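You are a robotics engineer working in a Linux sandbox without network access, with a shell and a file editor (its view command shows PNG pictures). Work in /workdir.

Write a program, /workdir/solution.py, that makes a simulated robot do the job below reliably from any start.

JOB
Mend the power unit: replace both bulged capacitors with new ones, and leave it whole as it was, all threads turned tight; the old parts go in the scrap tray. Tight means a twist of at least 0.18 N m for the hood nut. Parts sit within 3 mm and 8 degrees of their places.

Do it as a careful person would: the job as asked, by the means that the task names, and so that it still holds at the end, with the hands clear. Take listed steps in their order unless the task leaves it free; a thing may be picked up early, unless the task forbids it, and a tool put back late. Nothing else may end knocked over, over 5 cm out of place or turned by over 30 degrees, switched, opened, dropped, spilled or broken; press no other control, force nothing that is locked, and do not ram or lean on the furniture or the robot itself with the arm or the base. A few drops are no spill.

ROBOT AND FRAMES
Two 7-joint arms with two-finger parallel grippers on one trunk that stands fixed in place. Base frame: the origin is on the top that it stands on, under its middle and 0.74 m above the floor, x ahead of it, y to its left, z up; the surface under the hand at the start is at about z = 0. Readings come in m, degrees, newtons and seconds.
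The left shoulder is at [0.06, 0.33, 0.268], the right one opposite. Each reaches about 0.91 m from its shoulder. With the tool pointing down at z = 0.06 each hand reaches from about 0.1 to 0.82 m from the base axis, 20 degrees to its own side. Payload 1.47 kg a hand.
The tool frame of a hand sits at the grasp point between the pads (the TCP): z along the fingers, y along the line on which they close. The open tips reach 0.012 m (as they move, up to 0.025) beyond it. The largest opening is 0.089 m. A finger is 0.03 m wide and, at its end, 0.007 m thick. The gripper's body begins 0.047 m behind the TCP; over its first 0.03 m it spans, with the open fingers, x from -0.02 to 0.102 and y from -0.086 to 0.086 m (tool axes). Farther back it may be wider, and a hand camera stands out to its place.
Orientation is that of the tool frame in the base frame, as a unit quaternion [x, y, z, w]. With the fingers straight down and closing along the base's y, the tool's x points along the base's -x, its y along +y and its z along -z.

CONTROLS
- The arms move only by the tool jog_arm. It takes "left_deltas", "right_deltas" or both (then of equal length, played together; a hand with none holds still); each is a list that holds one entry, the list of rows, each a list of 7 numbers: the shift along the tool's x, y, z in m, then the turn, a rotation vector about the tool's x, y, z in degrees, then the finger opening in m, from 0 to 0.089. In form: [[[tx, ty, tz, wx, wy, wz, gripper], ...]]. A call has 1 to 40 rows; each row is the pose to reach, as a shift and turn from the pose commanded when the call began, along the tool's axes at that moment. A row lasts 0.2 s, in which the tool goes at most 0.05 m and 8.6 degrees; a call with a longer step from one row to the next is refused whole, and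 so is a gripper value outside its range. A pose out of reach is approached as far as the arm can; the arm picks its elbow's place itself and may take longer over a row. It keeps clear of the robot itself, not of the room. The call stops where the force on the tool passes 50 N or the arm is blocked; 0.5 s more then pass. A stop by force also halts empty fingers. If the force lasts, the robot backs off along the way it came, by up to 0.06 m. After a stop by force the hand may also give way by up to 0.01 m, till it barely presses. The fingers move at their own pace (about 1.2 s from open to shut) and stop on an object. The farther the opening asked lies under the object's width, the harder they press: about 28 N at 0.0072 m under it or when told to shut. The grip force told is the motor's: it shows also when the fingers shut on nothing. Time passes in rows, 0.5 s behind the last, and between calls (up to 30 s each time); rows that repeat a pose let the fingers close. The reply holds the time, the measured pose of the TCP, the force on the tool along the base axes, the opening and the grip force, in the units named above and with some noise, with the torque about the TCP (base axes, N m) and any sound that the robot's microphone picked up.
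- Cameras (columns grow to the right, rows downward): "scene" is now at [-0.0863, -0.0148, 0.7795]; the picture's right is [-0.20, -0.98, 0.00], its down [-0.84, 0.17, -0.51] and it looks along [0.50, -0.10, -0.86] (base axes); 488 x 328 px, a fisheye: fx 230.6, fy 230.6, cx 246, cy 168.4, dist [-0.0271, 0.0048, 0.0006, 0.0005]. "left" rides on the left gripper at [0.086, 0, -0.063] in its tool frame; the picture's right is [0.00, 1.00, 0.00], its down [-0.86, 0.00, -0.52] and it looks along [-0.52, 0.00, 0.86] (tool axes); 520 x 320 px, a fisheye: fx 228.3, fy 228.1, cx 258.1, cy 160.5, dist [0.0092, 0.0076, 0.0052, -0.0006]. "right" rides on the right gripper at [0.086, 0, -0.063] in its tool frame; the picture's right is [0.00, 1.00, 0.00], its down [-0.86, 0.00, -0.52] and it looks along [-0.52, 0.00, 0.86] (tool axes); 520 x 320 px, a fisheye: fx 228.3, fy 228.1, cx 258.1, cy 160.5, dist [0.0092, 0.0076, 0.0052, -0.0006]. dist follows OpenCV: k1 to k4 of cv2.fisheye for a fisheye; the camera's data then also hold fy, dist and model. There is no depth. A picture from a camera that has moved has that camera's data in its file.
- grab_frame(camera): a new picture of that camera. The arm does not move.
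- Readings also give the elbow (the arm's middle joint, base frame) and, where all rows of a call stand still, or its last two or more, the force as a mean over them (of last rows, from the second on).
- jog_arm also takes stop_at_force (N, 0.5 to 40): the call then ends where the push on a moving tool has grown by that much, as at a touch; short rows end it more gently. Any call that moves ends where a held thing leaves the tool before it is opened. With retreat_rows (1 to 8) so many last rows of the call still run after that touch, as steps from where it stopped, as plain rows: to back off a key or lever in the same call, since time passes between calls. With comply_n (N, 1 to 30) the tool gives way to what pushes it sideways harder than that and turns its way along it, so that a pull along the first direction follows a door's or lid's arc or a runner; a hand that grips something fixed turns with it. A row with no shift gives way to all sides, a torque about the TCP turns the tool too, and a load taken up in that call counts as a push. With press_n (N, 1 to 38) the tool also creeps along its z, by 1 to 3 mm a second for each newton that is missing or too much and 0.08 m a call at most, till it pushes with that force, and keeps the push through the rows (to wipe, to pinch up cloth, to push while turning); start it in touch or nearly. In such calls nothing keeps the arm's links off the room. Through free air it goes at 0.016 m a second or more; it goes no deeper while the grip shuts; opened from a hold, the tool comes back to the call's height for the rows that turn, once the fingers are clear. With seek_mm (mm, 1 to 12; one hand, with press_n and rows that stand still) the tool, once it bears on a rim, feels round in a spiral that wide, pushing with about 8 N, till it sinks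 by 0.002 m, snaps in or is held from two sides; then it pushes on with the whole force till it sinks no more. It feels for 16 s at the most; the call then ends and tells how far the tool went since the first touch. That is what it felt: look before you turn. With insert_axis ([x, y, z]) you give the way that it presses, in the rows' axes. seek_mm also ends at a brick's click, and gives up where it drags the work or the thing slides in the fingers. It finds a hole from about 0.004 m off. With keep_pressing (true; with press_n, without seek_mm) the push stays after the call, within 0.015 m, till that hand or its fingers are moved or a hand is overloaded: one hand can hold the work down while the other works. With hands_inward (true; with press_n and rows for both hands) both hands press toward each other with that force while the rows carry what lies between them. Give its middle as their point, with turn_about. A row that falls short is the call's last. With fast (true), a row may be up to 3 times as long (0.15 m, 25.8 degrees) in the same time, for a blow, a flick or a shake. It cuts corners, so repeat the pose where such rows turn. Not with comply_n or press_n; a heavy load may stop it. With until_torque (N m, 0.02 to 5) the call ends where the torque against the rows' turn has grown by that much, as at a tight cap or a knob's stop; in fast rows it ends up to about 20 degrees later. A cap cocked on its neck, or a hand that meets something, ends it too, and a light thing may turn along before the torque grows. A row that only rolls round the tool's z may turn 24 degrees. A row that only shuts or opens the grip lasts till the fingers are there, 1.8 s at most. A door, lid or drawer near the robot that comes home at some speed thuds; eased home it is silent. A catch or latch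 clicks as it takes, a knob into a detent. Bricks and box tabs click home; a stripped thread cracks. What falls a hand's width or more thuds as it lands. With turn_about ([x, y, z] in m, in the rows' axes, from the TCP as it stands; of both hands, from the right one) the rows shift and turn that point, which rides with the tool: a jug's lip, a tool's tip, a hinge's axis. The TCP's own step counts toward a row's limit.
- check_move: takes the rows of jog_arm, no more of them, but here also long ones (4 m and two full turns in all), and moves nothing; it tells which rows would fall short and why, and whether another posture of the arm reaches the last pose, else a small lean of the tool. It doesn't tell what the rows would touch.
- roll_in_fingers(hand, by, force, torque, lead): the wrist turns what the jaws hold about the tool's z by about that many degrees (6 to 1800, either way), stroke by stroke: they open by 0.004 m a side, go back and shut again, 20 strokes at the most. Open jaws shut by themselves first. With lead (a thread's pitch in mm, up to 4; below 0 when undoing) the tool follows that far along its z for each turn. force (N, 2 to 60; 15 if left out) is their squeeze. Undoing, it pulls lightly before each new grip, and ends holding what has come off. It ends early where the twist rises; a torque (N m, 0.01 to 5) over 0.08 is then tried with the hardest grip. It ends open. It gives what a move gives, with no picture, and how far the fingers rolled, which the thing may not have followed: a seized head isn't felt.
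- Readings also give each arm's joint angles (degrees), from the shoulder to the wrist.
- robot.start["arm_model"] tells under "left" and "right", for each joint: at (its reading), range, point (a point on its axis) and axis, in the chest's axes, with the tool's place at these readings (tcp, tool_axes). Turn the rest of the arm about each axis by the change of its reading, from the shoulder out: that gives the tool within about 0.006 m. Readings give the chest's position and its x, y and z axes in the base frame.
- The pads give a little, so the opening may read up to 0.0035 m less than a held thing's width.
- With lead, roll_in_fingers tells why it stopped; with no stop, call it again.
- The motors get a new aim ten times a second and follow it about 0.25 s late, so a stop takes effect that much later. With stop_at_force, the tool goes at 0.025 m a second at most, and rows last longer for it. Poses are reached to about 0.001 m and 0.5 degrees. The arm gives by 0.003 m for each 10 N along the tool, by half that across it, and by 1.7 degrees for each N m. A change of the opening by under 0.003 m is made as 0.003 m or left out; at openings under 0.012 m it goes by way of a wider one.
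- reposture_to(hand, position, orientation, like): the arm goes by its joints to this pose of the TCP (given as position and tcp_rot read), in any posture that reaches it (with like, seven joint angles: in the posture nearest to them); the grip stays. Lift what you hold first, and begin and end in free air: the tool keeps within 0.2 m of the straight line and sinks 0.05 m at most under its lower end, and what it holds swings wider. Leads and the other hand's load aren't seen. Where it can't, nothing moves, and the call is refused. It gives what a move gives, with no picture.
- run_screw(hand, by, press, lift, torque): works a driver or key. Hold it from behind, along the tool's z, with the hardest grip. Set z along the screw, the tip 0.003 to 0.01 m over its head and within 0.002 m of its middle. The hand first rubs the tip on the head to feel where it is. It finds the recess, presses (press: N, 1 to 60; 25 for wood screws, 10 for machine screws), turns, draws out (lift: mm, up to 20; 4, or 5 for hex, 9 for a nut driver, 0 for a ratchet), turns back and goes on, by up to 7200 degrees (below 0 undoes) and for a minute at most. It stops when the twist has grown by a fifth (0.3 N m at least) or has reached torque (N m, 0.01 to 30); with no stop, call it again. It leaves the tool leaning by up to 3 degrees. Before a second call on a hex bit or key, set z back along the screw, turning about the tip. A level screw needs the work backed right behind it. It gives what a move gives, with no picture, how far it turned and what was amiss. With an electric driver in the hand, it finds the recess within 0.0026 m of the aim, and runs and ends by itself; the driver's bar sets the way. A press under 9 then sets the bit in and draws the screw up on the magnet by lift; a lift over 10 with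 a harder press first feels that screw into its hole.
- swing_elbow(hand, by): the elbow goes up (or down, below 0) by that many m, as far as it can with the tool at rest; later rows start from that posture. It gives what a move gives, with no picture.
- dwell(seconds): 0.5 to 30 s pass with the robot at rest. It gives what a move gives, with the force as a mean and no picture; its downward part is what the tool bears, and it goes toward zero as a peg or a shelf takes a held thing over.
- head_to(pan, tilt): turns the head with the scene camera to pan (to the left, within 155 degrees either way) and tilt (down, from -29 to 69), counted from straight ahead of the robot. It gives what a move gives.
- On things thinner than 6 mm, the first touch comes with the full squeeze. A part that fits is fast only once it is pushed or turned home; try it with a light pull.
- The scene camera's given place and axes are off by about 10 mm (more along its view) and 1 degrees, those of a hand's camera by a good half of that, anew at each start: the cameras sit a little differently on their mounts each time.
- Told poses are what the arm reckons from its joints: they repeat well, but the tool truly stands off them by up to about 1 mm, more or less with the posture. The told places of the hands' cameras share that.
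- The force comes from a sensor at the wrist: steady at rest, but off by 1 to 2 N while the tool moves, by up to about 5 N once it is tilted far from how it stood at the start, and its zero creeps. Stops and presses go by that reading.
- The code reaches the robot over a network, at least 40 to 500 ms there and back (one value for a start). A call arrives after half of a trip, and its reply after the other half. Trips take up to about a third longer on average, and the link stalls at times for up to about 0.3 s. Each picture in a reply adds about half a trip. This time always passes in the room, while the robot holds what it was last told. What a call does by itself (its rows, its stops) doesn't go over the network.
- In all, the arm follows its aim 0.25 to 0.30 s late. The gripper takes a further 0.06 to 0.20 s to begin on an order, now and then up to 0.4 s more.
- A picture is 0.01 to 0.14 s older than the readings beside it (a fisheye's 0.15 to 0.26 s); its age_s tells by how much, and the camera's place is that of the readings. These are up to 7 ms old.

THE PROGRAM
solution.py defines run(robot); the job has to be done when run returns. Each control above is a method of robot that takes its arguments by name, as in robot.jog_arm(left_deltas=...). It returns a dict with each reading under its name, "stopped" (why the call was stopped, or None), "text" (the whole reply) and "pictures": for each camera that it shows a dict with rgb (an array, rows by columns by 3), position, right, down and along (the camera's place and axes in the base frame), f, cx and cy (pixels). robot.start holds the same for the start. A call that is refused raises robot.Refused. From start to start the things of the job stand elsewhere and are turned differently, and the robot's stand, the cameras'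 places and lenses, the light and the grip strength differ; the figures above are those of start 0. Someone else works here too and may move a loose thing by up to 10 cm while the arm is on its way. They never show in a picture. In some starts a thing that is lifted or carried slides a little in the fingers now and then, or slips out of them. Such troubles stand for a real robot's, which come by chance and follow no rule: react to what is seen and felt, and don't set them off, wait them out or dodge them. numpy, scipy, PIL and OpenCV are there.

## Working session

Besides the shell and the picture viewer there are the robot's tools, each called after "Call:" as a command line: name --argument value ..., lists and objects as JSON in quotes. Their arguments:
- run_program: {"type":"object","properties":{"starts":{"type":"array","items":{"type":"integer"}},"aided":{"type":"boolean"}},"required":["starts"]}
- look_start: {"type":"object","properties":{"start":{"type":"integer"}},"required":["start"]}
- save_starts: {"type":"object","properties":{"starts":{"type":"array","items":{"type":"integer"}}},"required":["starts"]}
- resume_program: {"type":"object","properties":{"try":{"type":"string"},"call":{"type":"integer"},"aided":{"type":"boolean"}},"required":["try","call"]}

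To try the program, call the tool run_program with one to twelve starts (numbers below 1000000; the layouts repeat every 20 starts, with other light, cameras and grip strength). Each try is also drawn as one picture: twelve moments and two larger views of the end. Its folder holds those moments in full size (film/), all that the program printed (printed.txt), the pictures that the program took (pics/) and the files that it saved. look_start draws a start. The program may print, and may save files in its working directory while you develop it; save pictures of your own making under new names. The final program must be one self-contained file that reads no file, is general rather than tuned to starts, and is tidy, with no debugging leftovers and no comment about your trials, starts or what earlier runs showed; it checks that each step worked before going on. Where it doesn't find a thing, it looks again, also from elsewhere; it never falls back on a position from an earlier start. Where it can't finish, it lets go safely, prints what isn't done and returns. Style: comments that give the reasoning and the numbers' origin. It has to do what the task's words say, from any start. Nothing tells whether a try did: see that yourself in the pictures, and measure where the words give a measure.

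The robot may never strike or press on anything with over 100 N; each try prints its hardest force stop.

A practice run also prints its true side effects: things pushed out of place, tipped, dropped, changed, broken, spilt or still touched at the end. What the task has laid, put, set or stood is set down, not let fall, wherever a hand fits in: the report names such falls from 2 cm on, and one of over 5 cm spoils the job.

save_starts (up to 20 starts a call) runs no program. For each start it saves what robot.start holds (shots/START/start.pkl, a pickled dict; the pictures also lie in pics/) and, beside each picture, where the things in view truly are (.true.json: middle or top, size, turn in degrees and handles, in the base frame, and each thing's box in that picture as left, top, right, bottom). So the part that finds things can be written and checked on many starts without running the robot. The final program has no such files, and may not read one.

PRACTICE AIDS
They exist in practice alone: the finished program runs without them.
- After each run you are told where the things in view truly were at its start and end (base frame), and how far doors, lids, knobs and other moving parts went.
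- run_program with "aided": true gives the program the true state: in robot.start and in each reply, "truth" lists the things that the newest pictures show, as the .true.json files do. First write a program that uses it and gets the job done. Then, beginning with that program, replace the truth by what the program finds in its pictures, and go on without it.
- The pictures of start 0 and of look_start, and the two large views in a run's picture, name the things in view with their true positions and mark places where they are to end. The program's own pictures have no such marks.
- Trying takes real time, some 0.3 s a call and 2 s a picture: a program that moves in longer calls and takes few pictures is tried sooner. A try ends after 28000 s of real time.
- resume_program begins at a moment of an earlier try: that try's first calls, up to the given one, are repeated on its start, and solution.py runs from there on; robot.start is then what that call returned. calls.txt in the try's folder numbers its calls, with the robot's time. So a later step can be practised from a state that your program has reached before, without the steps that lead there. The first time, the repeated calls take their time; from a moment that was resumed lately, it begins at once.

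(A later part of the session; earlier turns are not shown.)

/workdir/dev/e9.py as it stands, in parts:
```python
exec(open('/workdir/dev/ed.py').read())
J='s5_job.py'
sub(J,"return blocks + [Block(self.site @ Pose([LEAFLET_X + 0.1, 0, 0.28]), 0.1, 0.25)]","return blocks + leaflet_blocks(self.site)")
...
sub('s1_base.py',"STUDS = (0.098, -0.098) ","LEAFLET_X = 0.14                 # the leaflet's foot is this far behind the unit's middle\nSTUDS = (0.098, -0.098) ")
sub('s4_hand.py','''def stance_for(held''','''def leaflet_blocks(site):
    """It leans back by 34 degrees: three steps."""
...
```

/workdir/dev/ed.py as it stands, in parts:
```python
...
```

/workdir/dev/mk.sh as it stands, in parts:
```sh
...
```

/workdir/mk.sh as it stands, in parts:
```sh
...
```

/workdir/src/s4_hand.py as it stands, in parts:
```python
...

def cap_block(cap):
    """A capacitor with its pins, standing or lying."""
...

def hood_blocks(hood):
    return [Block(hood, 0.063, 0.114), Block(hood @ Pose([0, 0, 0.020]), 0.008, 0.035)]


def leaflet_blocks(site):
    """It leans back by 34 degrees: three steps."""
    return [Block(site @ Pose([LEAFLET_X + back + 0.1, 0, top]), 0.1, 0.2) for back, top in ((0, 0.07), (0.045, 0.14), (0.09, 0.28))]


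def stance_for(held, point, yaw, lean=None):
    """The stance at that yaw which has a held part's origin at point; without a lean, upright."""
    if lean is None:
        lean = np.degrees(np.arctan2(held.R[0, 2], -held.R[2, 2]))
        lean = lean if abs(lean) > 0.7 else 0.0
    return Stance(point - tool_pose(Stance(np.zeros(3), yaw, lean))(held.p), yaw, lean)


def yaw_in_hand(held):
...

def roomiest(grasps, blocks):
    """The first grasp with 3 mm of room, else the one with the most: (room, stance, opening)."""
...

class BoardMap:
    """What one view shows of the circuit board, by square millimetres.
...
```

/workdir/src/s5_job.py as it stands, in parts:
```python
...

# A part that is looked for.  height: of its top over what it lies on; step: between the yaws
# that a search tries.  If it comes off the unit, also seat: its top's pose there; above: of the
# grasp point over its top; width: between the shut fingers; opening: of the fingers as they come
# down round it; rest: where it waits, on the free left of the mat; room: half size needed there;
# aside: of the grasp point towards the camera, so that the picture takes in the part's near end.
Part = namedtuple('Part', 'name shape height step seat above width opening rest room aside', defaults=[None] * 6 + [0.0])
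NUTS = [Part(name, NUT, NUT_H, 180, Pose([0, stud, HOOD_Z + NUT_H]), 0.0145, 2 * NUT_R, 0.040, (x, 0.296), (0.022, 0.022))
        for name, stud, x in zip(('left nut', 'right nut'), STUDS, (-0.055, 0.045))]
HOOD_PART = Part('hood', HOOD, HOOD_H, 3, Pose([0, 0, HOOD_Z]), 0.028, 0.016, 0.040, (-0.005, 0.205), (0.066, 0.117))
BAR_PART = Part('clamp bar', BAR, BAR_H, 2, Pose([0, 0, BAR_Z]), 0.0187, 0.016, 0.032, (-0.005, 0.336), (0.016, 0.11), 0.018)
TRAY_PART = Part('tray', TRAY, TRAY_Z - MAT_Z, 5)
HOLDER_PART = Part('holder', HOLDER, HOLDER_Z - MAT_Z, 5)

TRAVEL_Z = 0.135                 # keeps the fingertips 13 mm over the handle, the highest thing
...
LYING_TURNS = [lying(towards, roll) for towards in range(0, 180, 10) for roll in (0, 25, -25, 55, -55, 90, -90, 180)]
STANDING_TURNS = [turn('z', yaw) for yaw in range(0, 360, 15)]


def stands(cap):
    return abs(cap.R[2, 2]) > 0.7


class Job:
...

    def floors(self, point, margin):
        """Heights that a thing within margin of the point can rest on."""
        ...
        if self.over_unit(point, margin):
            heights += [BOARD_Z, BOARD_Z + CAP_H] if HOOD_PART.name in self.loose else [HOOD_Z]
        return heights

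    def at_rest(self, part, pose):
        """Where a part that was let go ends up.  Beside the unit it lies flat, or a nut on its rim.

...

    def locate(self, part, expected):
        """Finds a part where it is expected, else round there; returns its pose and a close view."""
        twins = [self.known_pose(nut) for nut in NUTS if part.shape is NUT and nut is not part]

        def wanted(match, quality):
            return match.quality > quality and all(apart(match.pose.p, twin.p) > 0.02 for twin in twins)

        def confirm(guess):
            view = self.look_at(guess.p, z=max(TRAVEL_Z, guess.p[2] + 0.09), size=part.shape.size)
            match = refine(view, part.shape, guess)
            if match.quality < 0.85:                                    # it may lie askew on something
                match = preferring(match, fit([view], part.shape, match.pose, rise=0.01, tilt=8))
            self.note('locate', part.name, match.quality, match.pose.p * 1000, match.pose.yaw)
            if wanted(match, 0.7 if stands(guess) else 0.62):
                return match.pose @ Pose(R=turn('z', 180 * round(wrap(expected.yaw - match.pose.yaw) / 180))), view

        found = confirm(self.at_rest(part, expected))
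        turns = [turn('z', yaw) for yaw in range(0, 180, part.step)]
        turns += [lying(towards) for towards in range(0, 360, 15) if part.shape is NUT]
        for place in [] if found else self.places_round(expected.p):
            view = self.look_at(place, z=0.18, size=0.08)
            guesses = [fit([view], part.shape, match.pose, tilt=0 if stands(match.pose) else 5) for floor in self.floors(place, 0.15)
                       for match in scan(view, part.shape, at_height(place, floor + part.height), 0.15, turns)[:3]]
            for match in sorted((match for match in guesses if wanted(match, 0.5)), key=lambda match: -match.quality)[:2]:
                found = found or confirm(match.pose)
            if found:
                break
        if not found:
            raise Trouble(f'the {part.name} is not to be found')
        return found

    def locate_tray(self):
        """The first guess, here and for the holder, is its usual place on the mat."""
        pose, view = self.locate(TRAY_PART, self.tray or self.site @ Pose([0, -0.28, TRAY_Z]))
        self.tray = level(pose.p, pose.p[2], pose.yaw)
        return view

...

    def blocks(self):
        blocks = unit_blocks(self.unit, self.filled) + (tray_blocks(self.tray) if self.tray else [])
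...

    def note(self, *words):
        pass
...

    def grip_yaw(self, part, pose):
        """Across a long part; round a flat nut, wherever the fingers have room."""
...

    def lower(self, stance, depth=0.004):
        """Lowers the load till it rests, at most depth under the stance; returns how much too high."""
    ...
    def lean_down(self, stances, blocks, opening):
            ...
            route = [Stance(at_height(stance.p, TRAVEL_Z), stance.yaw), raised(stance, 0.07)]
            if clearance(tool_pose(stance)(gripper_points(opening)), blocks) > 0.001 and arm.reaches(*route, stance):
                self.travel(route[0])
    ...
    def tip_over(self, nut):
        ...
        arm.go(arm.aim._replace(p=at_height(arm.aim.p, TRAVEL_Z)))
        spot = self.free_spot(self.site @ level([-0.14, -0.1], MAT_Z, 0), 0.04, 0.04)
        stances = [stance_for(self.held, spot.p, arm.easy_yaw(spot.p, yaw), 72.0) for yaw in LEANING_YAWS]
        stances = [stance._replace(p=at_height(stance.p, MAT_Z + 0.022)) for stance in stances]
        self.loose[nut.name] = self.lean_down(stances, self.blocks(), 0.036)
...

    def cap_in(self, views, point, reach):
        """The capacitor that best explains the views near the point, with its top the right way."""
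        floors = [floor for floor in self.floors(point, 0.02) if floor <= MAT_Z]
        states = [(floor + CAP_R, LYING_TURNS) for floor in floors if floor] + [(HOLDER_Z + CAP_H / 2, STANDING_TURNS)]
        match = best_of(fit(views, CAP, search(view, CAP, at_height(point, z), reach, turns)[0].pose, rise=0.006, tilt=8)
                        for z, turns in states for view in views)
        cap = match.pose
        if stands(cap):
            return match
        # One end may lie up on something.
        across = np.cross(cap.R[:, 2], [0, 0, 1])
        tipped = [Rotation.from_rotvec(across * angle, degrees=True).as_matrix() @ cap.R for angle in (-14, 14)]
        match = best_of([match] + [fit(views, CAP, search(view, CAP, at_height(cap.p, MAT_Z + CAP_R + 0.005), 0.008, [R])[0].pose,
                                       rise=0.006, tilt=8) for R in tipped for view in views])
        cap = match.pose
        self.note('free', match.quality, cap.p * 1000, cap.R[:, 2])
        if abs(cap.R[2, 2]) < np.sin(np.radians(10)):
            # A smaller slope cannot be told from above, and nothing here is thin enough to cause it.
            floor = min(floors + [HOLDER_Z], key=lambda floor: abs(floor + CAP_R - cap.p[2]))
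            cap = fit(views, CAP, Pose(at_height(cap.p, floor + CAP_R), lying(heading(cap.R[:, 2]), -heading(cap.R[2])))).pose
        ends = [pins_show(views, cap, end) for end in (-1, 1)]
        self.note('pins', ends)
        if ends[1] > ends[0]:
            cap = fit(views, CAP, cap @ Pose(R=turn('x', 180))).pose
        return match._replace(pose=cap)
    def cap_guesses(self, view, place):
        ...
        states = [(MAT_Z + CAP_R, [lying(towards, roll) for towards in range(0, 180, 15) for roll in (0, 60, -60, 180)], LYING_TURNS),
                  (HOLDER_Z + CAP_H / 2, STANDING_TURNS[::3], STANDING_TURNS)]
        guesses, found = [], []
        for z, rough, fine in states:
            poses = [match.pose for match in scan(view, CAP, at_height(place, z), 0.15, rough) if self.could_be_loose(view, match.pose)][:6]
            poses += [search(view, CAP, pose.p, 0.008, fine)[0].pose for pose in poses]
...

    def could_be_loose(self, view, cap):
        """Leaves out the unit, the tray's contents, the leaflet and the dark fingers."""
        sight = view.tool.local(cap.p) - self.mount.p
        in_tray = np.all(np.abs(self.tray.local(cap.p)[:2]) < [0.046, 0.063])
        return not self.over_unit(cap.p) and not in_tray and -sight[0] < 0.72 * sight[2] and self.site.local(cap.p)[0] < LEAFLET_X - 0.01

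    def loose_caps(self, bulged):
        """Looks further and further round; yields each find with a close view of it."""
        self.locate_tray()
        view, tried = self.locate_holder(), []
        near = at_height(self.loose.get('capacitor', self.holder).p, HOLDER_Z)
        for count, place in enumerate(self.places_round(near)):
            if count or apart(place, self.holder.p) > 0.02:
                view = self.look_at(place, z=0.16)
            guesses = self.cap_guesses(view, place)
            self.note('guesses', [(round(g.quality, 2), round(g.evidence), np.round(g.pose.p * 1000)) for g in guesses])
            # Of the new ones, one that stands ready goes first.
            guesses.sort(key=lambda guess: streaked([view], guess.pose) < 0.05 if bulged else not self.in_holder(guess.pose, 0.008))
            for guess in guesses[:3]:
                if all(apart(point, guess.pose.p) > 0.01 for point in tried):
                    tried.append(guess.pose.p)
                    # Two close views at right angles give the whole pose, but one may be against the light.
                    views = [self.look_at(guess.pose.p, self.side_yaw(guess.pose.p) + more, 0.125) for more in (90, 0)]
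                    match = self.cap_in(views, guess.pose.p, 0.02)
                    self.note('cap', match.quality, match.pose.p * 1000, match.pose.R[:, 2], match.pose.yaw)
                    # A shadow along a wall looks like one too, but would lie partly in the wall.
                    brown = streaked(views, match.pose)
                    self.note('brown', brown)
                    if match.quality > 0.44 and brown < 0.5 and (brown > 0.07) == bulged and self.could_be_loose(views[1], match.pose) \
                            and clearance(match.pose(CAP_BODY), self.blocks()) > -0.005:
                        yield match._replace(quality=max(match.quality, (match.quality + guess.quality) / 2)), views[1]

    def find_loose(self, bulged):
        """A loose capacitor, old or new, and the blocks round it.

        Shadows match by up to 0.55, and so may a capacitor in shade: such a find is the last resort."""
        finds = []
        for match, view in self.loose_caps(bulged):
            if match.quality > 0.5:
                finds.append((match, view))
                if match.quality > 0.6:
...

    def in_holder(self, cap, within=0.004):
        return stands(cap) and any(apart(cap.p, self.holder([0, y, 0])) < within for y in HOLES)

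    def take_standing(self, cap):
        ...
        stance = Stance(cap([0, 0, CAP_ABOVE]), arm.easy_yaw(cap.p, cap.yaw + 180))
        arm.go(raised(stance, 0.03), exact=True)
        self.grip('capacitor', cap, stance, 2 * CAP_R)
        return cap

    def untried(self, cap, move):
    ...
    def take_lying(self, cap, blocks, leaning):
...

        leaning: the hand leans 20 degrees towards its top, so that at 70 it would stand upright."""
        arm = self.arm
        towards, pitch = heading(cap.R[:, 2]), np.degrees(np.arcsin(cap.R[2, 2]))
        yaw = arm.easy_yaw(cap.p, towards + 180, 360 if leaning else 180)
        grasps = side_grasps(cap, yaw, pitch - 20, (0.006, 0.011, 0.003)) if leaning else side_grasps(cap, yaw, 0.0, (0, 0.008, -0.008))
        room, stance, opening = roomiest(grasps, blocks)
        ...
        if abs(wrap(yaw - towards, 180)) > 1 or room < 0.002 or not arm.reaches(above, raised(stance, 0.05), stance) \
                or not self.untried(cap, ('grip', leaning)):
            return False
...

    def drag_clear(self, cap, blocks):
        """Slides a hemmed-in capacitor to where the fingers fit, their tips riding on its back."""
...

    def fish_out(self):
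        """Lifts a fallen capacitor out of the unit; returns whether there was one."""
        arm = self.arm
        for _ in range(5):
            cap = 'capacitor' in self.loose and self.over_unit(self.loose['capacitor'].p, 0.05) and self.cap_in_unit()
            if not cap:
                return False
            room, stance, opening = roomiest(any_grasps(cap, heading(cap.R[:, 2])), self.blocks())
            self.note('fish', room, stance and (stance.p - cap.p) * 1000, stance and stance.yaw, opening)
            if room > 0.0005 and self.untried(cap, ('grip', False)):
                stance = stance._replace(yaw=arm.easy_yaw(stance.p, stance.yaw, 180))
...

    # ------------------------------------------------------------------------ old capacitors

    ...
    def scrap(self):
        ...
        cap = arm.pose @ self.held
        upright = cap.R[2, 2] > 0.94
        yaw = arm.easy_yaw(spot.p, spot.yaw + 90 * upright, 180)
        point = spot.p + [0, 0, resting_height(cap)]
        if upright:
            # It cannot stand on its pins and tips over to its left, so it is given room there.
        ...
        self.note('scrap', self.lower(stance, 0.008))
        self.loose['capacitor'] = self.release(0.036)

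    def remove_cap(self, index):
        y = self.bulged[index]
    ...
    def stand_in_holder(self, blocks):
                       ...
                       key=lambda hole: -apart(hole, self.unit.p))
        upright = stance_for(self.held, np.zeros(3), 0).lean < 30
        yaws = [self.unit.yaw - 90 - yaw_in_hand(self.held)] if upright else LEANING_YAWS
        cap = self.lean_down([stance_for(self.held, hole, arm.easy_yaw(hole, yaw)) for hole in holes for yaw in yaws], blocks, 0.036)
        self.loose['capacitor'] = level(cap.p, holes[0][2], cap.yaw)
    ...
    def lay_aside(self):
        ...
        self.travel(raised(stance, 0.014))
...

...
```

```bash
cd /workdir; cat > src/d_x.py <<'E'
CAP_T = 9000
def body(job):
    do_steps(job, [0])
    arm = job.arm
    job.travel(Stance(np.array([0.33, 0.1, 0.2]), 140.0))
    out = open('reach.txt', 'w')
    yaws = (60, 90, 120, 150, 180, 240, 270)
    for x in np.arange(0.45, 0.19, -0.05):
        row = []
        for y in np.arange(0.5, -0.31, -0.1):
            cell = ''
            for yaw in yaws:
                p = np.array([x, y, 0.03]); s = Stance(p, arm.easy_yaw(p, yaw), 72.0)
                try: ok = arm.reaches(Stance(at_height(p, TRAVEL_Z), s.yaw), raised(s, 0.07), s)
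                except job.robot.Refused: ok = None
                cell += {True: '#', False: '.', None: '?'}[ok]
            row.append(cell)
        out.write(f'{x:.2f} ' + ' '.join(row) + '\n'); out.flush()
def run(robot): dev_run(robot, body)
E
./mk.sh d_x.py
```

```text
(no output)
```

Call:
run_program --starts '[128]' --aided true

```text
start 128: the program ran to its end; ended at 117 s after 380 calls; force stops 0; side effects: none; picture: runs/025_start128/film.png
truly, at the start (base frame, m): vented hood middle [0.349, 0.15, 0.062], turned -90.0 degrees; capacitor middle [0.195, 0.076, 0.02], turned -119.0 degrees; capacitor middle [0.279, -0.21, 0.02], turned 146.0 degrees; hood nut middle [0.349, 0.248, 0.083], turned -90.0 degrees; hood nut middle [0.349, 0.052, 0.083], turned -90.0 degrees; scrap top [0.375, -0.102, 0.012], turned -26.0 degrees; scrap tray middle [0.375, -0.102, 0.02], turned -26.0 degrees; power unit leaflet middle [0.585, 0.15, 0.141], turned -90.0 degrees; power unit middle [0.349, 0.15, 0.05], turned -90.0 degrees; power job board middle [0.424, 0.15, 0.012], turned -90.0 degrees
truly, at the end (base frame, m): vented hood middle [0.349, 0.15, 0.062], turned -90.0 degrees; capacitor middle [0.195, 0.076, 0.02], turned -119.0 degrees; capacitor middle [0.279, -0.21, 0.02], turned 146.0 degrees; hood nut middle [0.349, 0.248, 0.083], turned -90.0 degrees; hood nut middle [0.349, 0.052, 0.083], turned -90.0 degrees; scrap top [0.375, -0.102, 0.012], turned -26.0 degrees; power unit middle [0.349, 0.15, 0.05], turned -90.0 degrees; power job board middle [0.424, 0.15, 0.012], turned -90.0 degrees; power unit leaflet middle [0.585, 0.15, 0.141], turned -90.0 degrees; scrap tray middle [0.375, -0.102, 0.02], turned -26.0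 degrees; screen cloth middle [0.243, -0.636, 0.02], its own corners [[0.127, -0.591, 0.001], [0.174, -0.71, 0.001], [0.308, -0.653, 0.001], [0.254, -0.535, 0.001]], 20% lying open; pocket torch middle [0.035, -0.535, 0.048], turned -86.0 degrees; caddy leaflet middle [0.479, -0.5, 0.133], turned -90.0 degrees; valve carton middle [-0.035, -0.535, 0.038], turned -86.0 degrees
END ok 8.8 []
```

```bash
cd /workdir; echo "y=   0.5     0.4     0.3     0.2     0.1     0      -0.1    -0.2    -0.3  (yaws 60 90 120 150 180 240 270)"; cat runs/025_start128/reach.txt; for r in runs/024_*; do echo $r $(grep -E "^== DROP" $r/log.txt | cut -c9- | tr -s ' '); done
```

```text
y=   0.5     0.4     0.3     0.2     0.1     0      -0.1    -0.2    -0.3  (yaws 60 90 120 150 180 240 270)
0.45 ####### ####### ####### ####### ####### ######. ######. #####.. .......
0.40 ####### ####.## ####.## ###.### ####### ####### ######. #####.. ####...
0.35 ####### ####.## ####.## ###..## ####### ####### ######. #####.. ####...
0.30 ####..# ####..# ###..## ##...## ##..### ####.## ######. ####... ###....
0.25 ####..# ###...# ##...## ##...## #...### ##.#.## ###.#.. ####... ###....
0.20 ####... ###.... #...... #....## #...### ##.#..# ###.... ####... #......
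runs/024_start120 clamp bar [ 6. 130. 135.]
runs/024_start122 capacitor [ 0. -20. 155.] left nut [ -0. 98. 133.]
runs/024_start123 capacitor [ -40. -341. 135.]
runs/024_start124 right nut [ 45. 296. 135.] capacitor [ 0. 66. 155.]
runs/024_start126 capacitor [-104. -209. 135.] capacitor [ -80. -192. 135.]
runs/024_start128 capacitor [ 4. -248. 135.]
runs/024_start131 capacitor [ -77. -256. 135.] right nut [ 45. 295. 88.]
runs/024_start132 hood [ -5. 205. 185.] capacitor [ 0. -22. 155.] capacitor [-120. -70. 135.]
runs/024_start135 capacitor [ -55. -320. 63.]
runs/024_start136 capacitor [ -90. -229. 135.]
runs/024_start138 capacitor [ 35. -235. 155.] capacitor [ -55. -392. 135.]
runs/024_start139 capacitor [-11. -46. 155.]
```

```bash
cd /workdir; cat > dev/e10.py <<'E'
exec(open('/workdir/dev/ed.py').read())
J='s5_job.py'
# --- floors and blocks
sub(J,'''            heights += [BOARD_Z, BOARD_Z + CAP_H] if HOOD_PART.name in self.loose else [HOOD_Z]
        return heights
''','''            heights += [BOARD_Z, BOARD_Z + CAP_H] if HOOD_PART.name in self.loose else [HOOD_Z]
        elif HOOD_PART.name in self.loose and over(point, hood_blocks(self.loose[HOOD_PART.name]), margin):
            heights += [MAT_Z + HOOD_H]
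        return heights
''')
cut(J,'    def blocks(self):','    def note(','''    def blocks(self, taken=None):
        """All that is known to stand in the hand's way, but for the part that is or will be taken."""
        blocks = unit_blocks(self.unit, self.filled) + leaflet_blocks(self.site)
        blocks += (tray_blocks(self.tray) if self.tray else []) + (holder_blocks(self.holder) if self.holder else [])
        return blocks + [block for part in (*NUTS, HOOD_PART, BAR_PART) if part.name not in (taken, self.load)
                         for block in part.blocks(self.known_pose(part))]

''')
sub(J,'''    def floors(self, point, margin):''','''    def in_tray(self, point):
        return np.all(np.abs(self.tray.local(point)[:2]) < [0.046, 0.063])

    def floors(self, point, margin):''')
cut(J,'# A part that is looked for.','TRAY_PART =','''# A part that is looked for.  height: of its top over what it lies on; step: between the yaws
# that a search tries.  If it comes off the unit, also blocks: the room it takes; seat: its top's
# pose there; above: of the grasp point over its top; width: between the shut fingers; opening: of
# the fingers as they come down round it; rest: where it waits, on the free left of the mat; room:
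# half size needed there; asides: of the grasp point towards the camera, the usual one first (with
# which the picture takes in the bar's near end).
Part = namedtuple('Part', 'name shape height step blocks seat above width opening rest room asides', defaults=[None] * 7 + [[0]])
NUTS = [Part(name, NUT, NUT_H, 180, nut_blocks, Pose([0, stud, HOOD_Z + NUT_H]), 0.0145, 2 * NUT_R, 0.040, (x, 0.296), (0.022, 0.022))
        for name, stud, x in zip(('left nut', 'right nut'), STUDS, (-0.055, 0.045))]
HOOD_PART = Part('hood', HOOD, HOOD_H, 3, hood_blocks, Pose([0, 0, HOOD_Z]), 0.028, 0.016, 0.040, (-0.005, 0.205), (0.066, 0.117))
BAR_PART = Part('clamp bar', BAR, BAR_H, 2, bar_blocks, Pose([0, 0, BAR_Z]), 0.0187, 0.016, 0.032, (-0.005, 0.336), (0.016, 0.11),
                (0.018, 0, 0.035, -0.018, 0.05, -0.035, -0.05, 0.07, -0.07))
''')
cut('s4_hand.py','def hood_blocks(hood):','def leaflet_blocks','''def hood_blocks(hood):
    return [Block(hood, 0.063, 0.114), Block(hood @ Pose([0, 0, 0.020]), 0.008, 0.035)]


def bar_blocks(bar):
    return [Block(bar, 0.008, 0.107)]


def nut_blocks(nut):
    return [Block(Pose(nut.p + [0, 0, NUT_R * np.hypot(*nut.R[:2, 2])]), 0, 0, NUT_R)]


def holder_blocks(holder):
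    return [Block(holder, 0.018, 0.053)]


''')
sub('s4_hand.py','''def cap_block(cap):''','''def over(point, blocks, margin):
    return clearance(np.array([at_height(point, 0)]), blocks) < margin


def cap_block(cap):''')
# --- locate
cut(J,'    def locate(self, part, expected):','    def locate_tray','''    def locate(self, part, expected):
        """Finds a part where it is expected, else round there; returns its pose and a close view.

        Other things may match by up to 0.7, so the search goes on till a clear find or to its end."""
        twins = [self.known_pose(nut) for nut in NUTS if part.shape is NUT and nut is not part]

        def wanted(match, quality):
            return match.quality > quality and all(apart(match.pose.p, twin.p) > 0.02 for twin in twins)

        def close_look(guess):
            view = self.look_at(guess.p, z=max(TRAVEL_Z, guess.p[2] + 0.09), size=part.shape.size)
            match = refine(view, part.shape, guess)
            if match.quality < 0.85:                                    # it may lie askew on something
                match = preferring(match, fit([view], part.shape, match.pose, rise=0.01, tilt=8))
            self.note('locate', part.name, match.quality, match.pose.p * 1000, match.pose.yaw, match.pose.R[:, 2])
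            return match, view

        finds = [close_look(self.at_rest(part, expected))]
        turns = [turn('z', yaw) for yaw in range(0, 180, part.step)]
        turns += [lying(towards) for towards in range(0, 360, 15) if part.shape is NUT]
        for place in [] if wanted(finds[0][0], 0.7 if stands(expected) else 0.62) else self.places_round(expected.p):
            view = self.look_at(place, z=0.18, size=0.08)
            guesses = [fit([view], part.shape, match.pose, tilt=0 if stands(match.pose) else 5) for floor in self.floors(place, 0.15)
                       for match in scan(view, part.shape, at_height(place, floor + part.height), 0.15, turns)[:3]]
            for guess in sorted((match for match in guesses if wanted(match, 0.5)), key=lambda match: -match.quality)[:2]:
                if not any(wanted(match, 0.75) or np.linalg.norm(match.pose.p - guess.pose.p) < 0.004 for match, _ in finds):
                    finds.append(close_look(guess.pose))
            if any(wanted(match, 0.75) for match, _ in finds):
                break
        finds = [(match, view) for match, view in finds if wanted(match, 0.62)]
        if not finds:
            raise Trouble(f'the {part.name} is not to be found')
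        (pose, _, _), view = max(finds, key=lambda find: find[0].quality)
        return pose @ Pose(R=turn('z', 180 * round(wrap(expected.yaw - pose.yaw) / 180))), view

''')
# --- pick
cut(J,'    def grip_yaw(self, part, pose):','    def lower(','''    def grip_yaws(self, part, pose):
        """Across a long part; round a flat nut, any way."""
        arm = self.arm
        if part.shape is not NUT:
            return [arm.easy_yaw(pose.p, pose.yaw + 90, 180)]
        if stands(pose):
            return [arm.easy_yaw(pose.p, self.side_yaw(pose.p) + more) for more in (0, 90, -90, 180, 45, -45)]
        yaw = heading(pose.R[:, 2]) + 180                               # so that a lean will bring its top up
        return [arm.easy_yaw(pose.p, yaw, 360 if abs(wrap(yaw - arm.middle_yaw(pose.p))) < WRIST_RANGE else 180)]

    def pick(self, part, pose, view):
        """Takes hold of a located part from above, where the fingers have room."""
        def grasp(pose, yaw, aside):
            along = pose.R[:, 1] * np.sign(pose.R[:, 1] @ turn('z', yaw)[:, 0])
            return Stance(pose.p - aside * along + [0, 0, part.above], yaw)

        asides = part.asides if part.name in self.loose else part.asides[:1]
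        yaw, aside = max(((yaw, aside) for yaw in self.grip_yaws(part, pose) for aside in asides),
                         key=lambda way: room_for(grasp(pose, *way), part.opening, self.blocks(part.name)))
        self.travel(raised(grasp(pose, yaw, aside), 0.04), part.opening)
        close = self.look()
        match = preferring(fit([view, close], part.shape, pose), triangulate([view, close], part.shape, pose))
        self.note('pick', part.name, match.quality, match.pose.p * 1000, match.pose.yaw, match.pose.R[:, 2], aside)
        # Someone may have moved it since the last picture.
        if fit([close], part.shape, match.pose).quality < 0.4 or match.quality < 0.5:
            raise Trouble(f'the {part.name} is no longer where it was seen')
        stance = grasp(match.pose, yaw if part.shape is NUT else yaw + wrap(match.pose.yaw - pose.yaw), aside)
        self.arm.descend(raised(stance, 0.025), exact=True)
        self.grip(part.name, match.pose, stance, part.width)
        self.note('gripped', self.held.p * 1000)

''')
cut('s4_hand.py','def roomiest(grasps, blocks):','class BoardMap','''def room_for(stance, opening, blocks):
    """Round the hand; more than 3 mm is no better."""
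    return min(clearance(tool_pose(stance)(gripper_points(opening)), blocks), 0.003)


def roomiest(grasps, blocks):
    """The first of the grasps with the most room: (room, stance, opening)."""
    best = -np.inf, None, None
    for stance, opening in grasps:
        room = room_for(stance, opening, blocks)
        if room > best[0]:
            best = room, stance, opening
        if room == 0.003:
            break
    return best


''')
sub(J,"if clearance(tool_pose(stance)(gripper_points(opening)), blocks) > 0.001 and arm.reaches","if room_for(stance, opening, blocks) > 0.001 and arm.reaches")
sub(J,'''        spot = self.free_spot(self.site @ level([-0.14, -0.1], MAT_Z, 0), 0.04, 0.04)
        stances = [stance_for(self.held, spot.p, arm.easy_yaw(spot.p, yaw), 72.0) for yaw in LEANING_YAWS]
''','''        spot = self.free_spot(self.site @ level([-0.03, 0.21], MAT_Z, 0), 0.04, 0.04)   # the hood has left it
        stances = [stance_for(self.held, spot.p, arm.easy_yaw(spot.p, yaw), 72.0) for yaw in (90, 75, 105, 60, 120, 135, 150)]
''')
sub(J,'''        for left in reversed(range(tries)):''','''        for left in reversed(range(tries)):''')
sub(J,"def attempt(self, step, *arguments, tries=5):","def attempt(self, step, *arguments, tries=8):")
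# --- capacitors
cut(J,'    def cap_in(self, views, point, reach):','        ends = [pins_show','''    def cap_in(self, views, point, reach):
        """The capacitor that best explains the views near the point, with its top the right way."""
        floors = [TRAY_FLOOR_Z] if self.in_tray(point) else [floor for floor in self.floors(point, 0.02) if floor <= MAT_Z]
        floors += [HOLDER_Z] * over(point, holder_blocks(self.holder), 0.012)
        states = [(floor + CAP_R, LYING_TURNS) for floor in floors if floor]
        states += [(HOLDER_Z + CAP_H / 2, STANDING_TURNS), (floors[0] + CAP_H / 2, UPENDED_TURNS)]
        match = best_of(fit(views, CAP, search(view, CAP, at_height(point, z), reach, turns)[0].pose, rise=0.006, tilt=8)
                        for z, turns in states for view in views)
        cap = match.pose
        if stands(cap):
            return match
        # One end may lie up on something.
        across = np.cross(cap.R[:, 2], [0, 0, 1])
        tipped = [Rotation.from_rotvec(across * angle, degrees=True).as_matrix() @ cap.R for angle in (-14, 14, -28, 28)]
        tipped = [search(view, CAP, at_height(cap.p, floors[0] + CAP_R + abs(R[2, 2]) * CAP_H / 2), 0.008, [R])[0].pose
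                  for R in tipped for view in views]
        match = best_of([match] + [fit(views, CAP, pose, rise=0.006, tilt=8) for pose in tipped])
        cap = match.pose
        self.note('free', match.quality, cap.p * 1000, cap.R[:, 2])
        if abs(cap.R[2, 2]) < np.sin(np.radians(10)):
            # A smaller slope cannot be told from above, and nothing here is thin enough to cause it.
            floor = min(floors, key=lambda floor: abs(floor + CAP_R - cap.p[2]))
            cap = fit(views, CAP, Pose(at_height(cap.p, floor + CAP_R), lying(heading(cap.R[:, 2]), -heading(cap.R[2])))).pose
''')
sub(J,'''(HOLDER_Z + CAP_H / 2, STANDING_TURNS[::3], STANDING_TURNS)]''','''(HOLDER_Z + CAP_H / 2, STANDING_TURNS[::3], STANDING_TURNS), (MAT_Z + CAP_H / 2, UPENDED_TURNS[::3], UPENDED_TURNS)]''')
sub(J,'''if self.could_be_loose(view, match.pose)][:6]''','''if self.could_be_loose(view, match.pose)][:8]''')
sub(J,'''STANDING_TURNS = [turn('z', yaw) for yaw in range(0, 360, 15)]
''','''STANDING_TURNS = [turn('z', yaw) for yaw in range(0, 360, 15)]
UPENDED_TURNS = [R @ turn('x', 180) for R in STANDING_TURNS]
''')
cut(J,'    def could_be_loose(self, view, cap):','    def in_holder(','''    def could_be_loose(self, view, cap):
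        """Leaves out the unit, the leaflet and the dark fingers."""
        sight = view.tool.local(cap.p) - self.mount.p
        return not self.over_unit(cap.p) and -sight[0] < 0.72 * sight[2] and self.site.local(cap.p)[0] < LEAFLET_X - 0.01

    def loose_caps(self, bulged):
        """Looks further and further round; yields each find with a close view of it."""
        def order(cap):
            """First what looks the right kind; then what was last handled, or else stands ready."""
            unlike = (streaked([view], cap) > 0.05) != bulged
            return unlike, apart(cap.p, near) if 'capacitor' in self.loose else not self.in_holder(cap, 0.008)

        self.locate_tray()
        view, tried = self.locate_holder(), []
        near = at_height(self.loose.get('capacitor', self.holder).p, HOLDER_Z)
        for count, place in enumerate(self.places_round(near)):
            if count or apart(place, self.holder.p) > 0.02:
                view = self.look_at(place, z=0.16)
            # What is in the tray stays there, unless it is a new one.
            guesses = [guess for guess in self.cap_guesses(view, place) if not self.in_tray(guess.pose.p)
                       or not bulged and guess.quality > 0.6 and streaked([view], guess.pose) < 0.05]
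            self.note('guesses', [(round(g.quality, 2), round(g.evidence), np.round(g.pose.p * 1000), round(streaked([view], g.pose), 2)) for g in guesses])
            for guess in sorted(guesses, key=lambda guess: order(guess.pose))[:3]:
                if all(apart(point, guess.pose.p) > 0.01 for point in tried):
                    tried.append(guess.pose.p)
                    # Two close views at right angles give the whole pose, but one may be against the light.
                    views = [self.look_at(guess.pose.p, self.side_yaw(guess.pose.p) + more, 0.125) for more in (90, 0)]
                    match = self.cap_in(views, guess.pose.p, 0.02)
                    brown = streaked(views, match.pose)
                    self.note('cap', match.quality, match.pose.p * 1000, match.pose.R[:, 2], match.pose.yaw, brown)
                    # A shadow along a wall looks like one too, but would lie partly in the wall.
                    if match.quality > 0.44 and brown < 0.5 and (brown > 0.07) == bulged and self.could_be_loose(views[1], match.pose) \\
                            and clearance(match.pose(CAP_BODY), self.blocks()) > -0.005:
                        yield match._replace(quality=max(match.quality, (match.quality + guess.quality) / 2)), views[1]

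    def find_loose(self, bulged):
        """A loose capacitor, old or new, and the blocks round it.

        Shadows match by up to 0.55, and so may a capacitor in shade: such a find is the last resort.
        So is a standing one that the fingers could not get at, for the other may be in their way."""
        finds = []
        for (cap, quality, _), view in self.loose_caps(bulged):
            if stands(cap) and any(apart(cap.p, place) < 0.006 for place, _ in self.moves):
                quality = min(quality, 0.59)
            if quality > 0.5:
                finds.append((quality, cap, view))
            if quality > 0.6:
                break
        if not finds:
            raise Trouble('no such capacitor is to be found')
        _, cap, view = max(finds, key=lambda find: find[0])
        if upright(cap):                                                # its stripe does not show from above
            cap = turned_to(cap, self.side_yaw(cap.p) + 180)
        self.loose['capacitor'] = cap
        others = [other.pose for other in self.cap_guesses(view, cap.p) if apart(other.pose.p, cap.p) > 0.02 and other.quality > 0.7]
        return cap, self.blocks() + [cap_block(other) for other in others]

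''')
sub(J,'''    return abs(cap.R[2, 2]) > 0.7
''','''    """On either end."""
    return abs(part.R[2, 2]) > 0.7


def upright(part):
    return part.R[2, 2] > 0.7
''')
sub(J,"def stands(cap):","def stands(part):")
sub(J,"        return stands(cap) and any(apart(cap.p, self.holder([0, y, 0]))","        return upright(cap) and any(apart(cap.p, self.holder([0, y, 0]))")
sub(J,'''        arm.go(raised(stance, 0.03), exact=True)
        self.grip('capacitor', cap, stance, 2 * CAP_R)
        return cap
''','''        self.untried(cap, 'grip')
        arm.go(raised(stance, 0.03), exact=True)
        self.grip('capacitor', cap, stance, 2 * CAP_R)
        self.moves.clear()
        return cap
''')
sub(J,'''        leaning: the hand leans 20 degrees towards its top, so that at 70 it would stand upright."""
        arm = self.arm
''','''        leaning: the hand leans 20 degrees towards its top, so that at 70 it would stand upright."""
        if stands(cap):
            return not leaning and self.take_anyhow(cap, blocks)
        arm = self.arm
''')
cut(J,'    def fish_out(self):','    # ------------------------------------------------------------------------ old','''    def fish_out(self):
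        """Lifts a fallen capacitor out of the unit; returns whether there was one."""
        for _ in range(5):
            cap = 'capacitor' in self.loose and self.over_unit(self.loose['capacitor'].p, 0.05) and self.cap_in_unit()
            if not cap or self.take_anyhow(cap, self.blocks()):
                return bool(cap)
            self.drag_clear(cap, self.blocks())
        raise Trouble('the fallen capacitor cannot be gripped')

''')
sub(J,'''    def drag_clear(self, cap, blocks):''','''    def take_anyhow(self, cap, blocks):
        """Lifts a capacitor in any pose if the fingers have room; returns whether they had."""
        room, stance, opening = roomiest(any_grasps(cap, heading(cap.R[:, 2])), blocks)
        self.note('fish', room, stance and (stance.p - cap.p) * 1000, stance and stance.yaw, opening)
        if room < 0.0005 or not self.untried(cap, 'grip'):
            return False
        stance = stance._replace(yaw=self.arm.easy_yaw(stance.p, stance.yaw, 180))
        self.travel(stance._replace(p=at_height(stance.p, cap_block(cap).top.p[2] + 0.010 + REACH_OF_TIPS)), opening, exact=True)
        self.grip('capacitor', cap, stance, 2 * CAP_R)
        if self.arm.lift(0.155):
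            raise Trouble('the fallen capacitor is caught')
        self.moves.clear()
        return True

    def drag_clear(self, cap, blocks):''')
sub(J,"self.untried(cap, ('grip', leaning))","self.untried(cap, 'leaning grip' if leaning else 'grip')")
sub(J,'''            if stands(cap):
                return self.take_standing(cap)''','''            if upright(cap):
                return self.take_standing(cap)''')
sub(J,'''            if stands(cap):
                return cap, blocks''','''            if upright(cap):
                return cap, blocks''')
sub(J,'''        upright = cap.R[2, 2] > 0.94
        yaw = arm.easy_yaw(spot.p, spot.yaw + 90 * upright, 180)
        point = spot.p + [0, 0, resting_height(cap)]
        if upright:''','''        on_pins = cap.R[2, 2] > 0.94
        yaw = arm.easy_yaw(spot.p, spot.yaw + 90 * on_pins, 180)
        point = spot.p + [0, 0, resting_height(cap)]
        if on_pins:''')
sub(J,'''        upright = stance_for(self.held, np.zeros(3), 0).lean < 30
        yaws = [self.unit.yaw - 90 - yaw_in_hand(self.held)] if upright else LEANING_YAWS
''','''        leaning = stance_for(self.held, np.zeros(3), 0).lean > 30
        yaws = LEANING_YAWS if leaning else [self.unit.yaw - 90 - yaw_in_hand(self.held)]
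''')
cut(J,'        cap = tool_pose(Stance(np.zeros(3), 0.0)) @ self.held\n','        self.travel(raised(stance, 0.014))\n        self.note(\'aside\'','''        lean = 40.0 * (self.held.R[2, 2] > 0.8)                         # on its flat top it tips only beyond 32 degrees
        cap = tool_pose(Stance(np.zeros(3), 0.0, lean)) @ self.held
        yaw = arm.easy_yaw(spot.p, self.site.yaw - 90 - heading(cap.R[:, 2]))
        stance = stance_for(self.held, spot.p + [0, 0, resting_height(cap)], yaw, lean)
''')
sub(J,'''        self.loose['capacitor'] = self.release(0.036)

    def standing_spare''','''        self.loose['capacitor'] = self.release(0.036)

    def standing_spare''')
E
python3 dev/e10.py; grep -n "def travel" -A16 src/s5_job.py | head -3
cat > dev/g9.py <<'E'
exec(open('/workdir/dev/vis1.py').read())
import os
def job_for(run,v,k=9):
    st=[eval(l) for l in open(f'/workdir/runs/{run}/states.txt') if l.startswith("{'step': 10,") or l.startswith("{'step': 9,")][-1]['job']
    j=fakejob(v,False); P=lambda x: x and Pose(x[1],np.array(x[2])); j.tray=P(st['tray']); j.load=None; j.note=lambda *a:None
    j.loose={k:P(x) for k,x in st['loose'].items()}; j.holder=P(st['holder']) or j.site@Pose([-0.08,-0.225,HOLDER_Z]); return j
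for run in sys.argv[1:]:
    V=runviews(run)
    for n,l in notes(run,'* cap '):
        x=[float(a) for a in re.findall(r'-?\d+\.?\d*(?:e-\d+)?',l)]; q,p=x[0],np.array(x[1:4])/1000
        vs=[V[m] for m in sorted(V) if m<=n][-2:]
        tru=[np.array(t['centre']) for t in vs[-1].truth if 'capacitor' in t['name'] and 'centre' in t and apart(t['centre'],p)<0.02]
        if not tru: continue
        j=job_for(run,vs[-1]); t=time.time(); m=j.cap_in(vs,p,0.02)
        mid=m.pose([0,0,-0.0032]); e=(mid-tru[0])*1000
        if np.linalg.norm(e)>2.2 or abs(m.quality-q)>0.06: print(run[-3:],n,q,p*1000,'->',round(m.quality,2),m.pose.R[:,2],'err',e,'z',tru[0][2],round(time.time()-t,1),flush=True)
E
(OMP_NUM_THREADS=1 python3 dev/g9.py 024_start1{20,24,26,35,38,23} > /tmp/a1 2>&1 & OMP_NUM_THREADS=1 python3 dev/g9.py 024_start1{32,36,39,22,28,31} > /tmp/a2 2>&1; wait); cat /tmp/a1 /tmp/a2
```

```text
64:    def travel(self, goal, opening=None, over=TRAVEL_Z, exact=False):
65-        """Up, across at a safe height, and down to the goal."""
66-        here, route = self.arm.aim, []
Traceback (most recent call last):
  File "/workdir/dev/g9.py", line 14, in <module>
    j=job_for(run,vs[-1]); t=time.time(); m=j.cap_in(vs,p,0.02)
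  File "/workdir/dev/g9.py", line 4, in job_for
    st=[eval(l) for l in open(f'/workdir/runs/{run}/states.txt') if l.startswith("{'step': 10,") or l.startswith("{'step': 9,")][-1]['job']
        ~~~~^^^
  File "<string>", line 1, in <module>
NameError: name 'array' is not defined. Did you forget to import 'array'?
Traceback (most recent call last):
  File "/workdir/dev/g9.py", line 14, in <module>
    j=job_for(run,vs[-1]); t=time.time(); m=j.cap_in(vs,p,0.02)
  File "/workdir/dev/g9.py", line 4, in job_for
    st=[eval(l) for l in open(f'/workdir/runs/{run}/states.txt') if l.startswith("{'step': 10,") or l.startswith("{'step': 9,")][-1]['job']
        ~~~~^^^
  File "<string>", line 1, in <module>
NameError: name 'array' is not defined. Did you forget to import 'array'?
```

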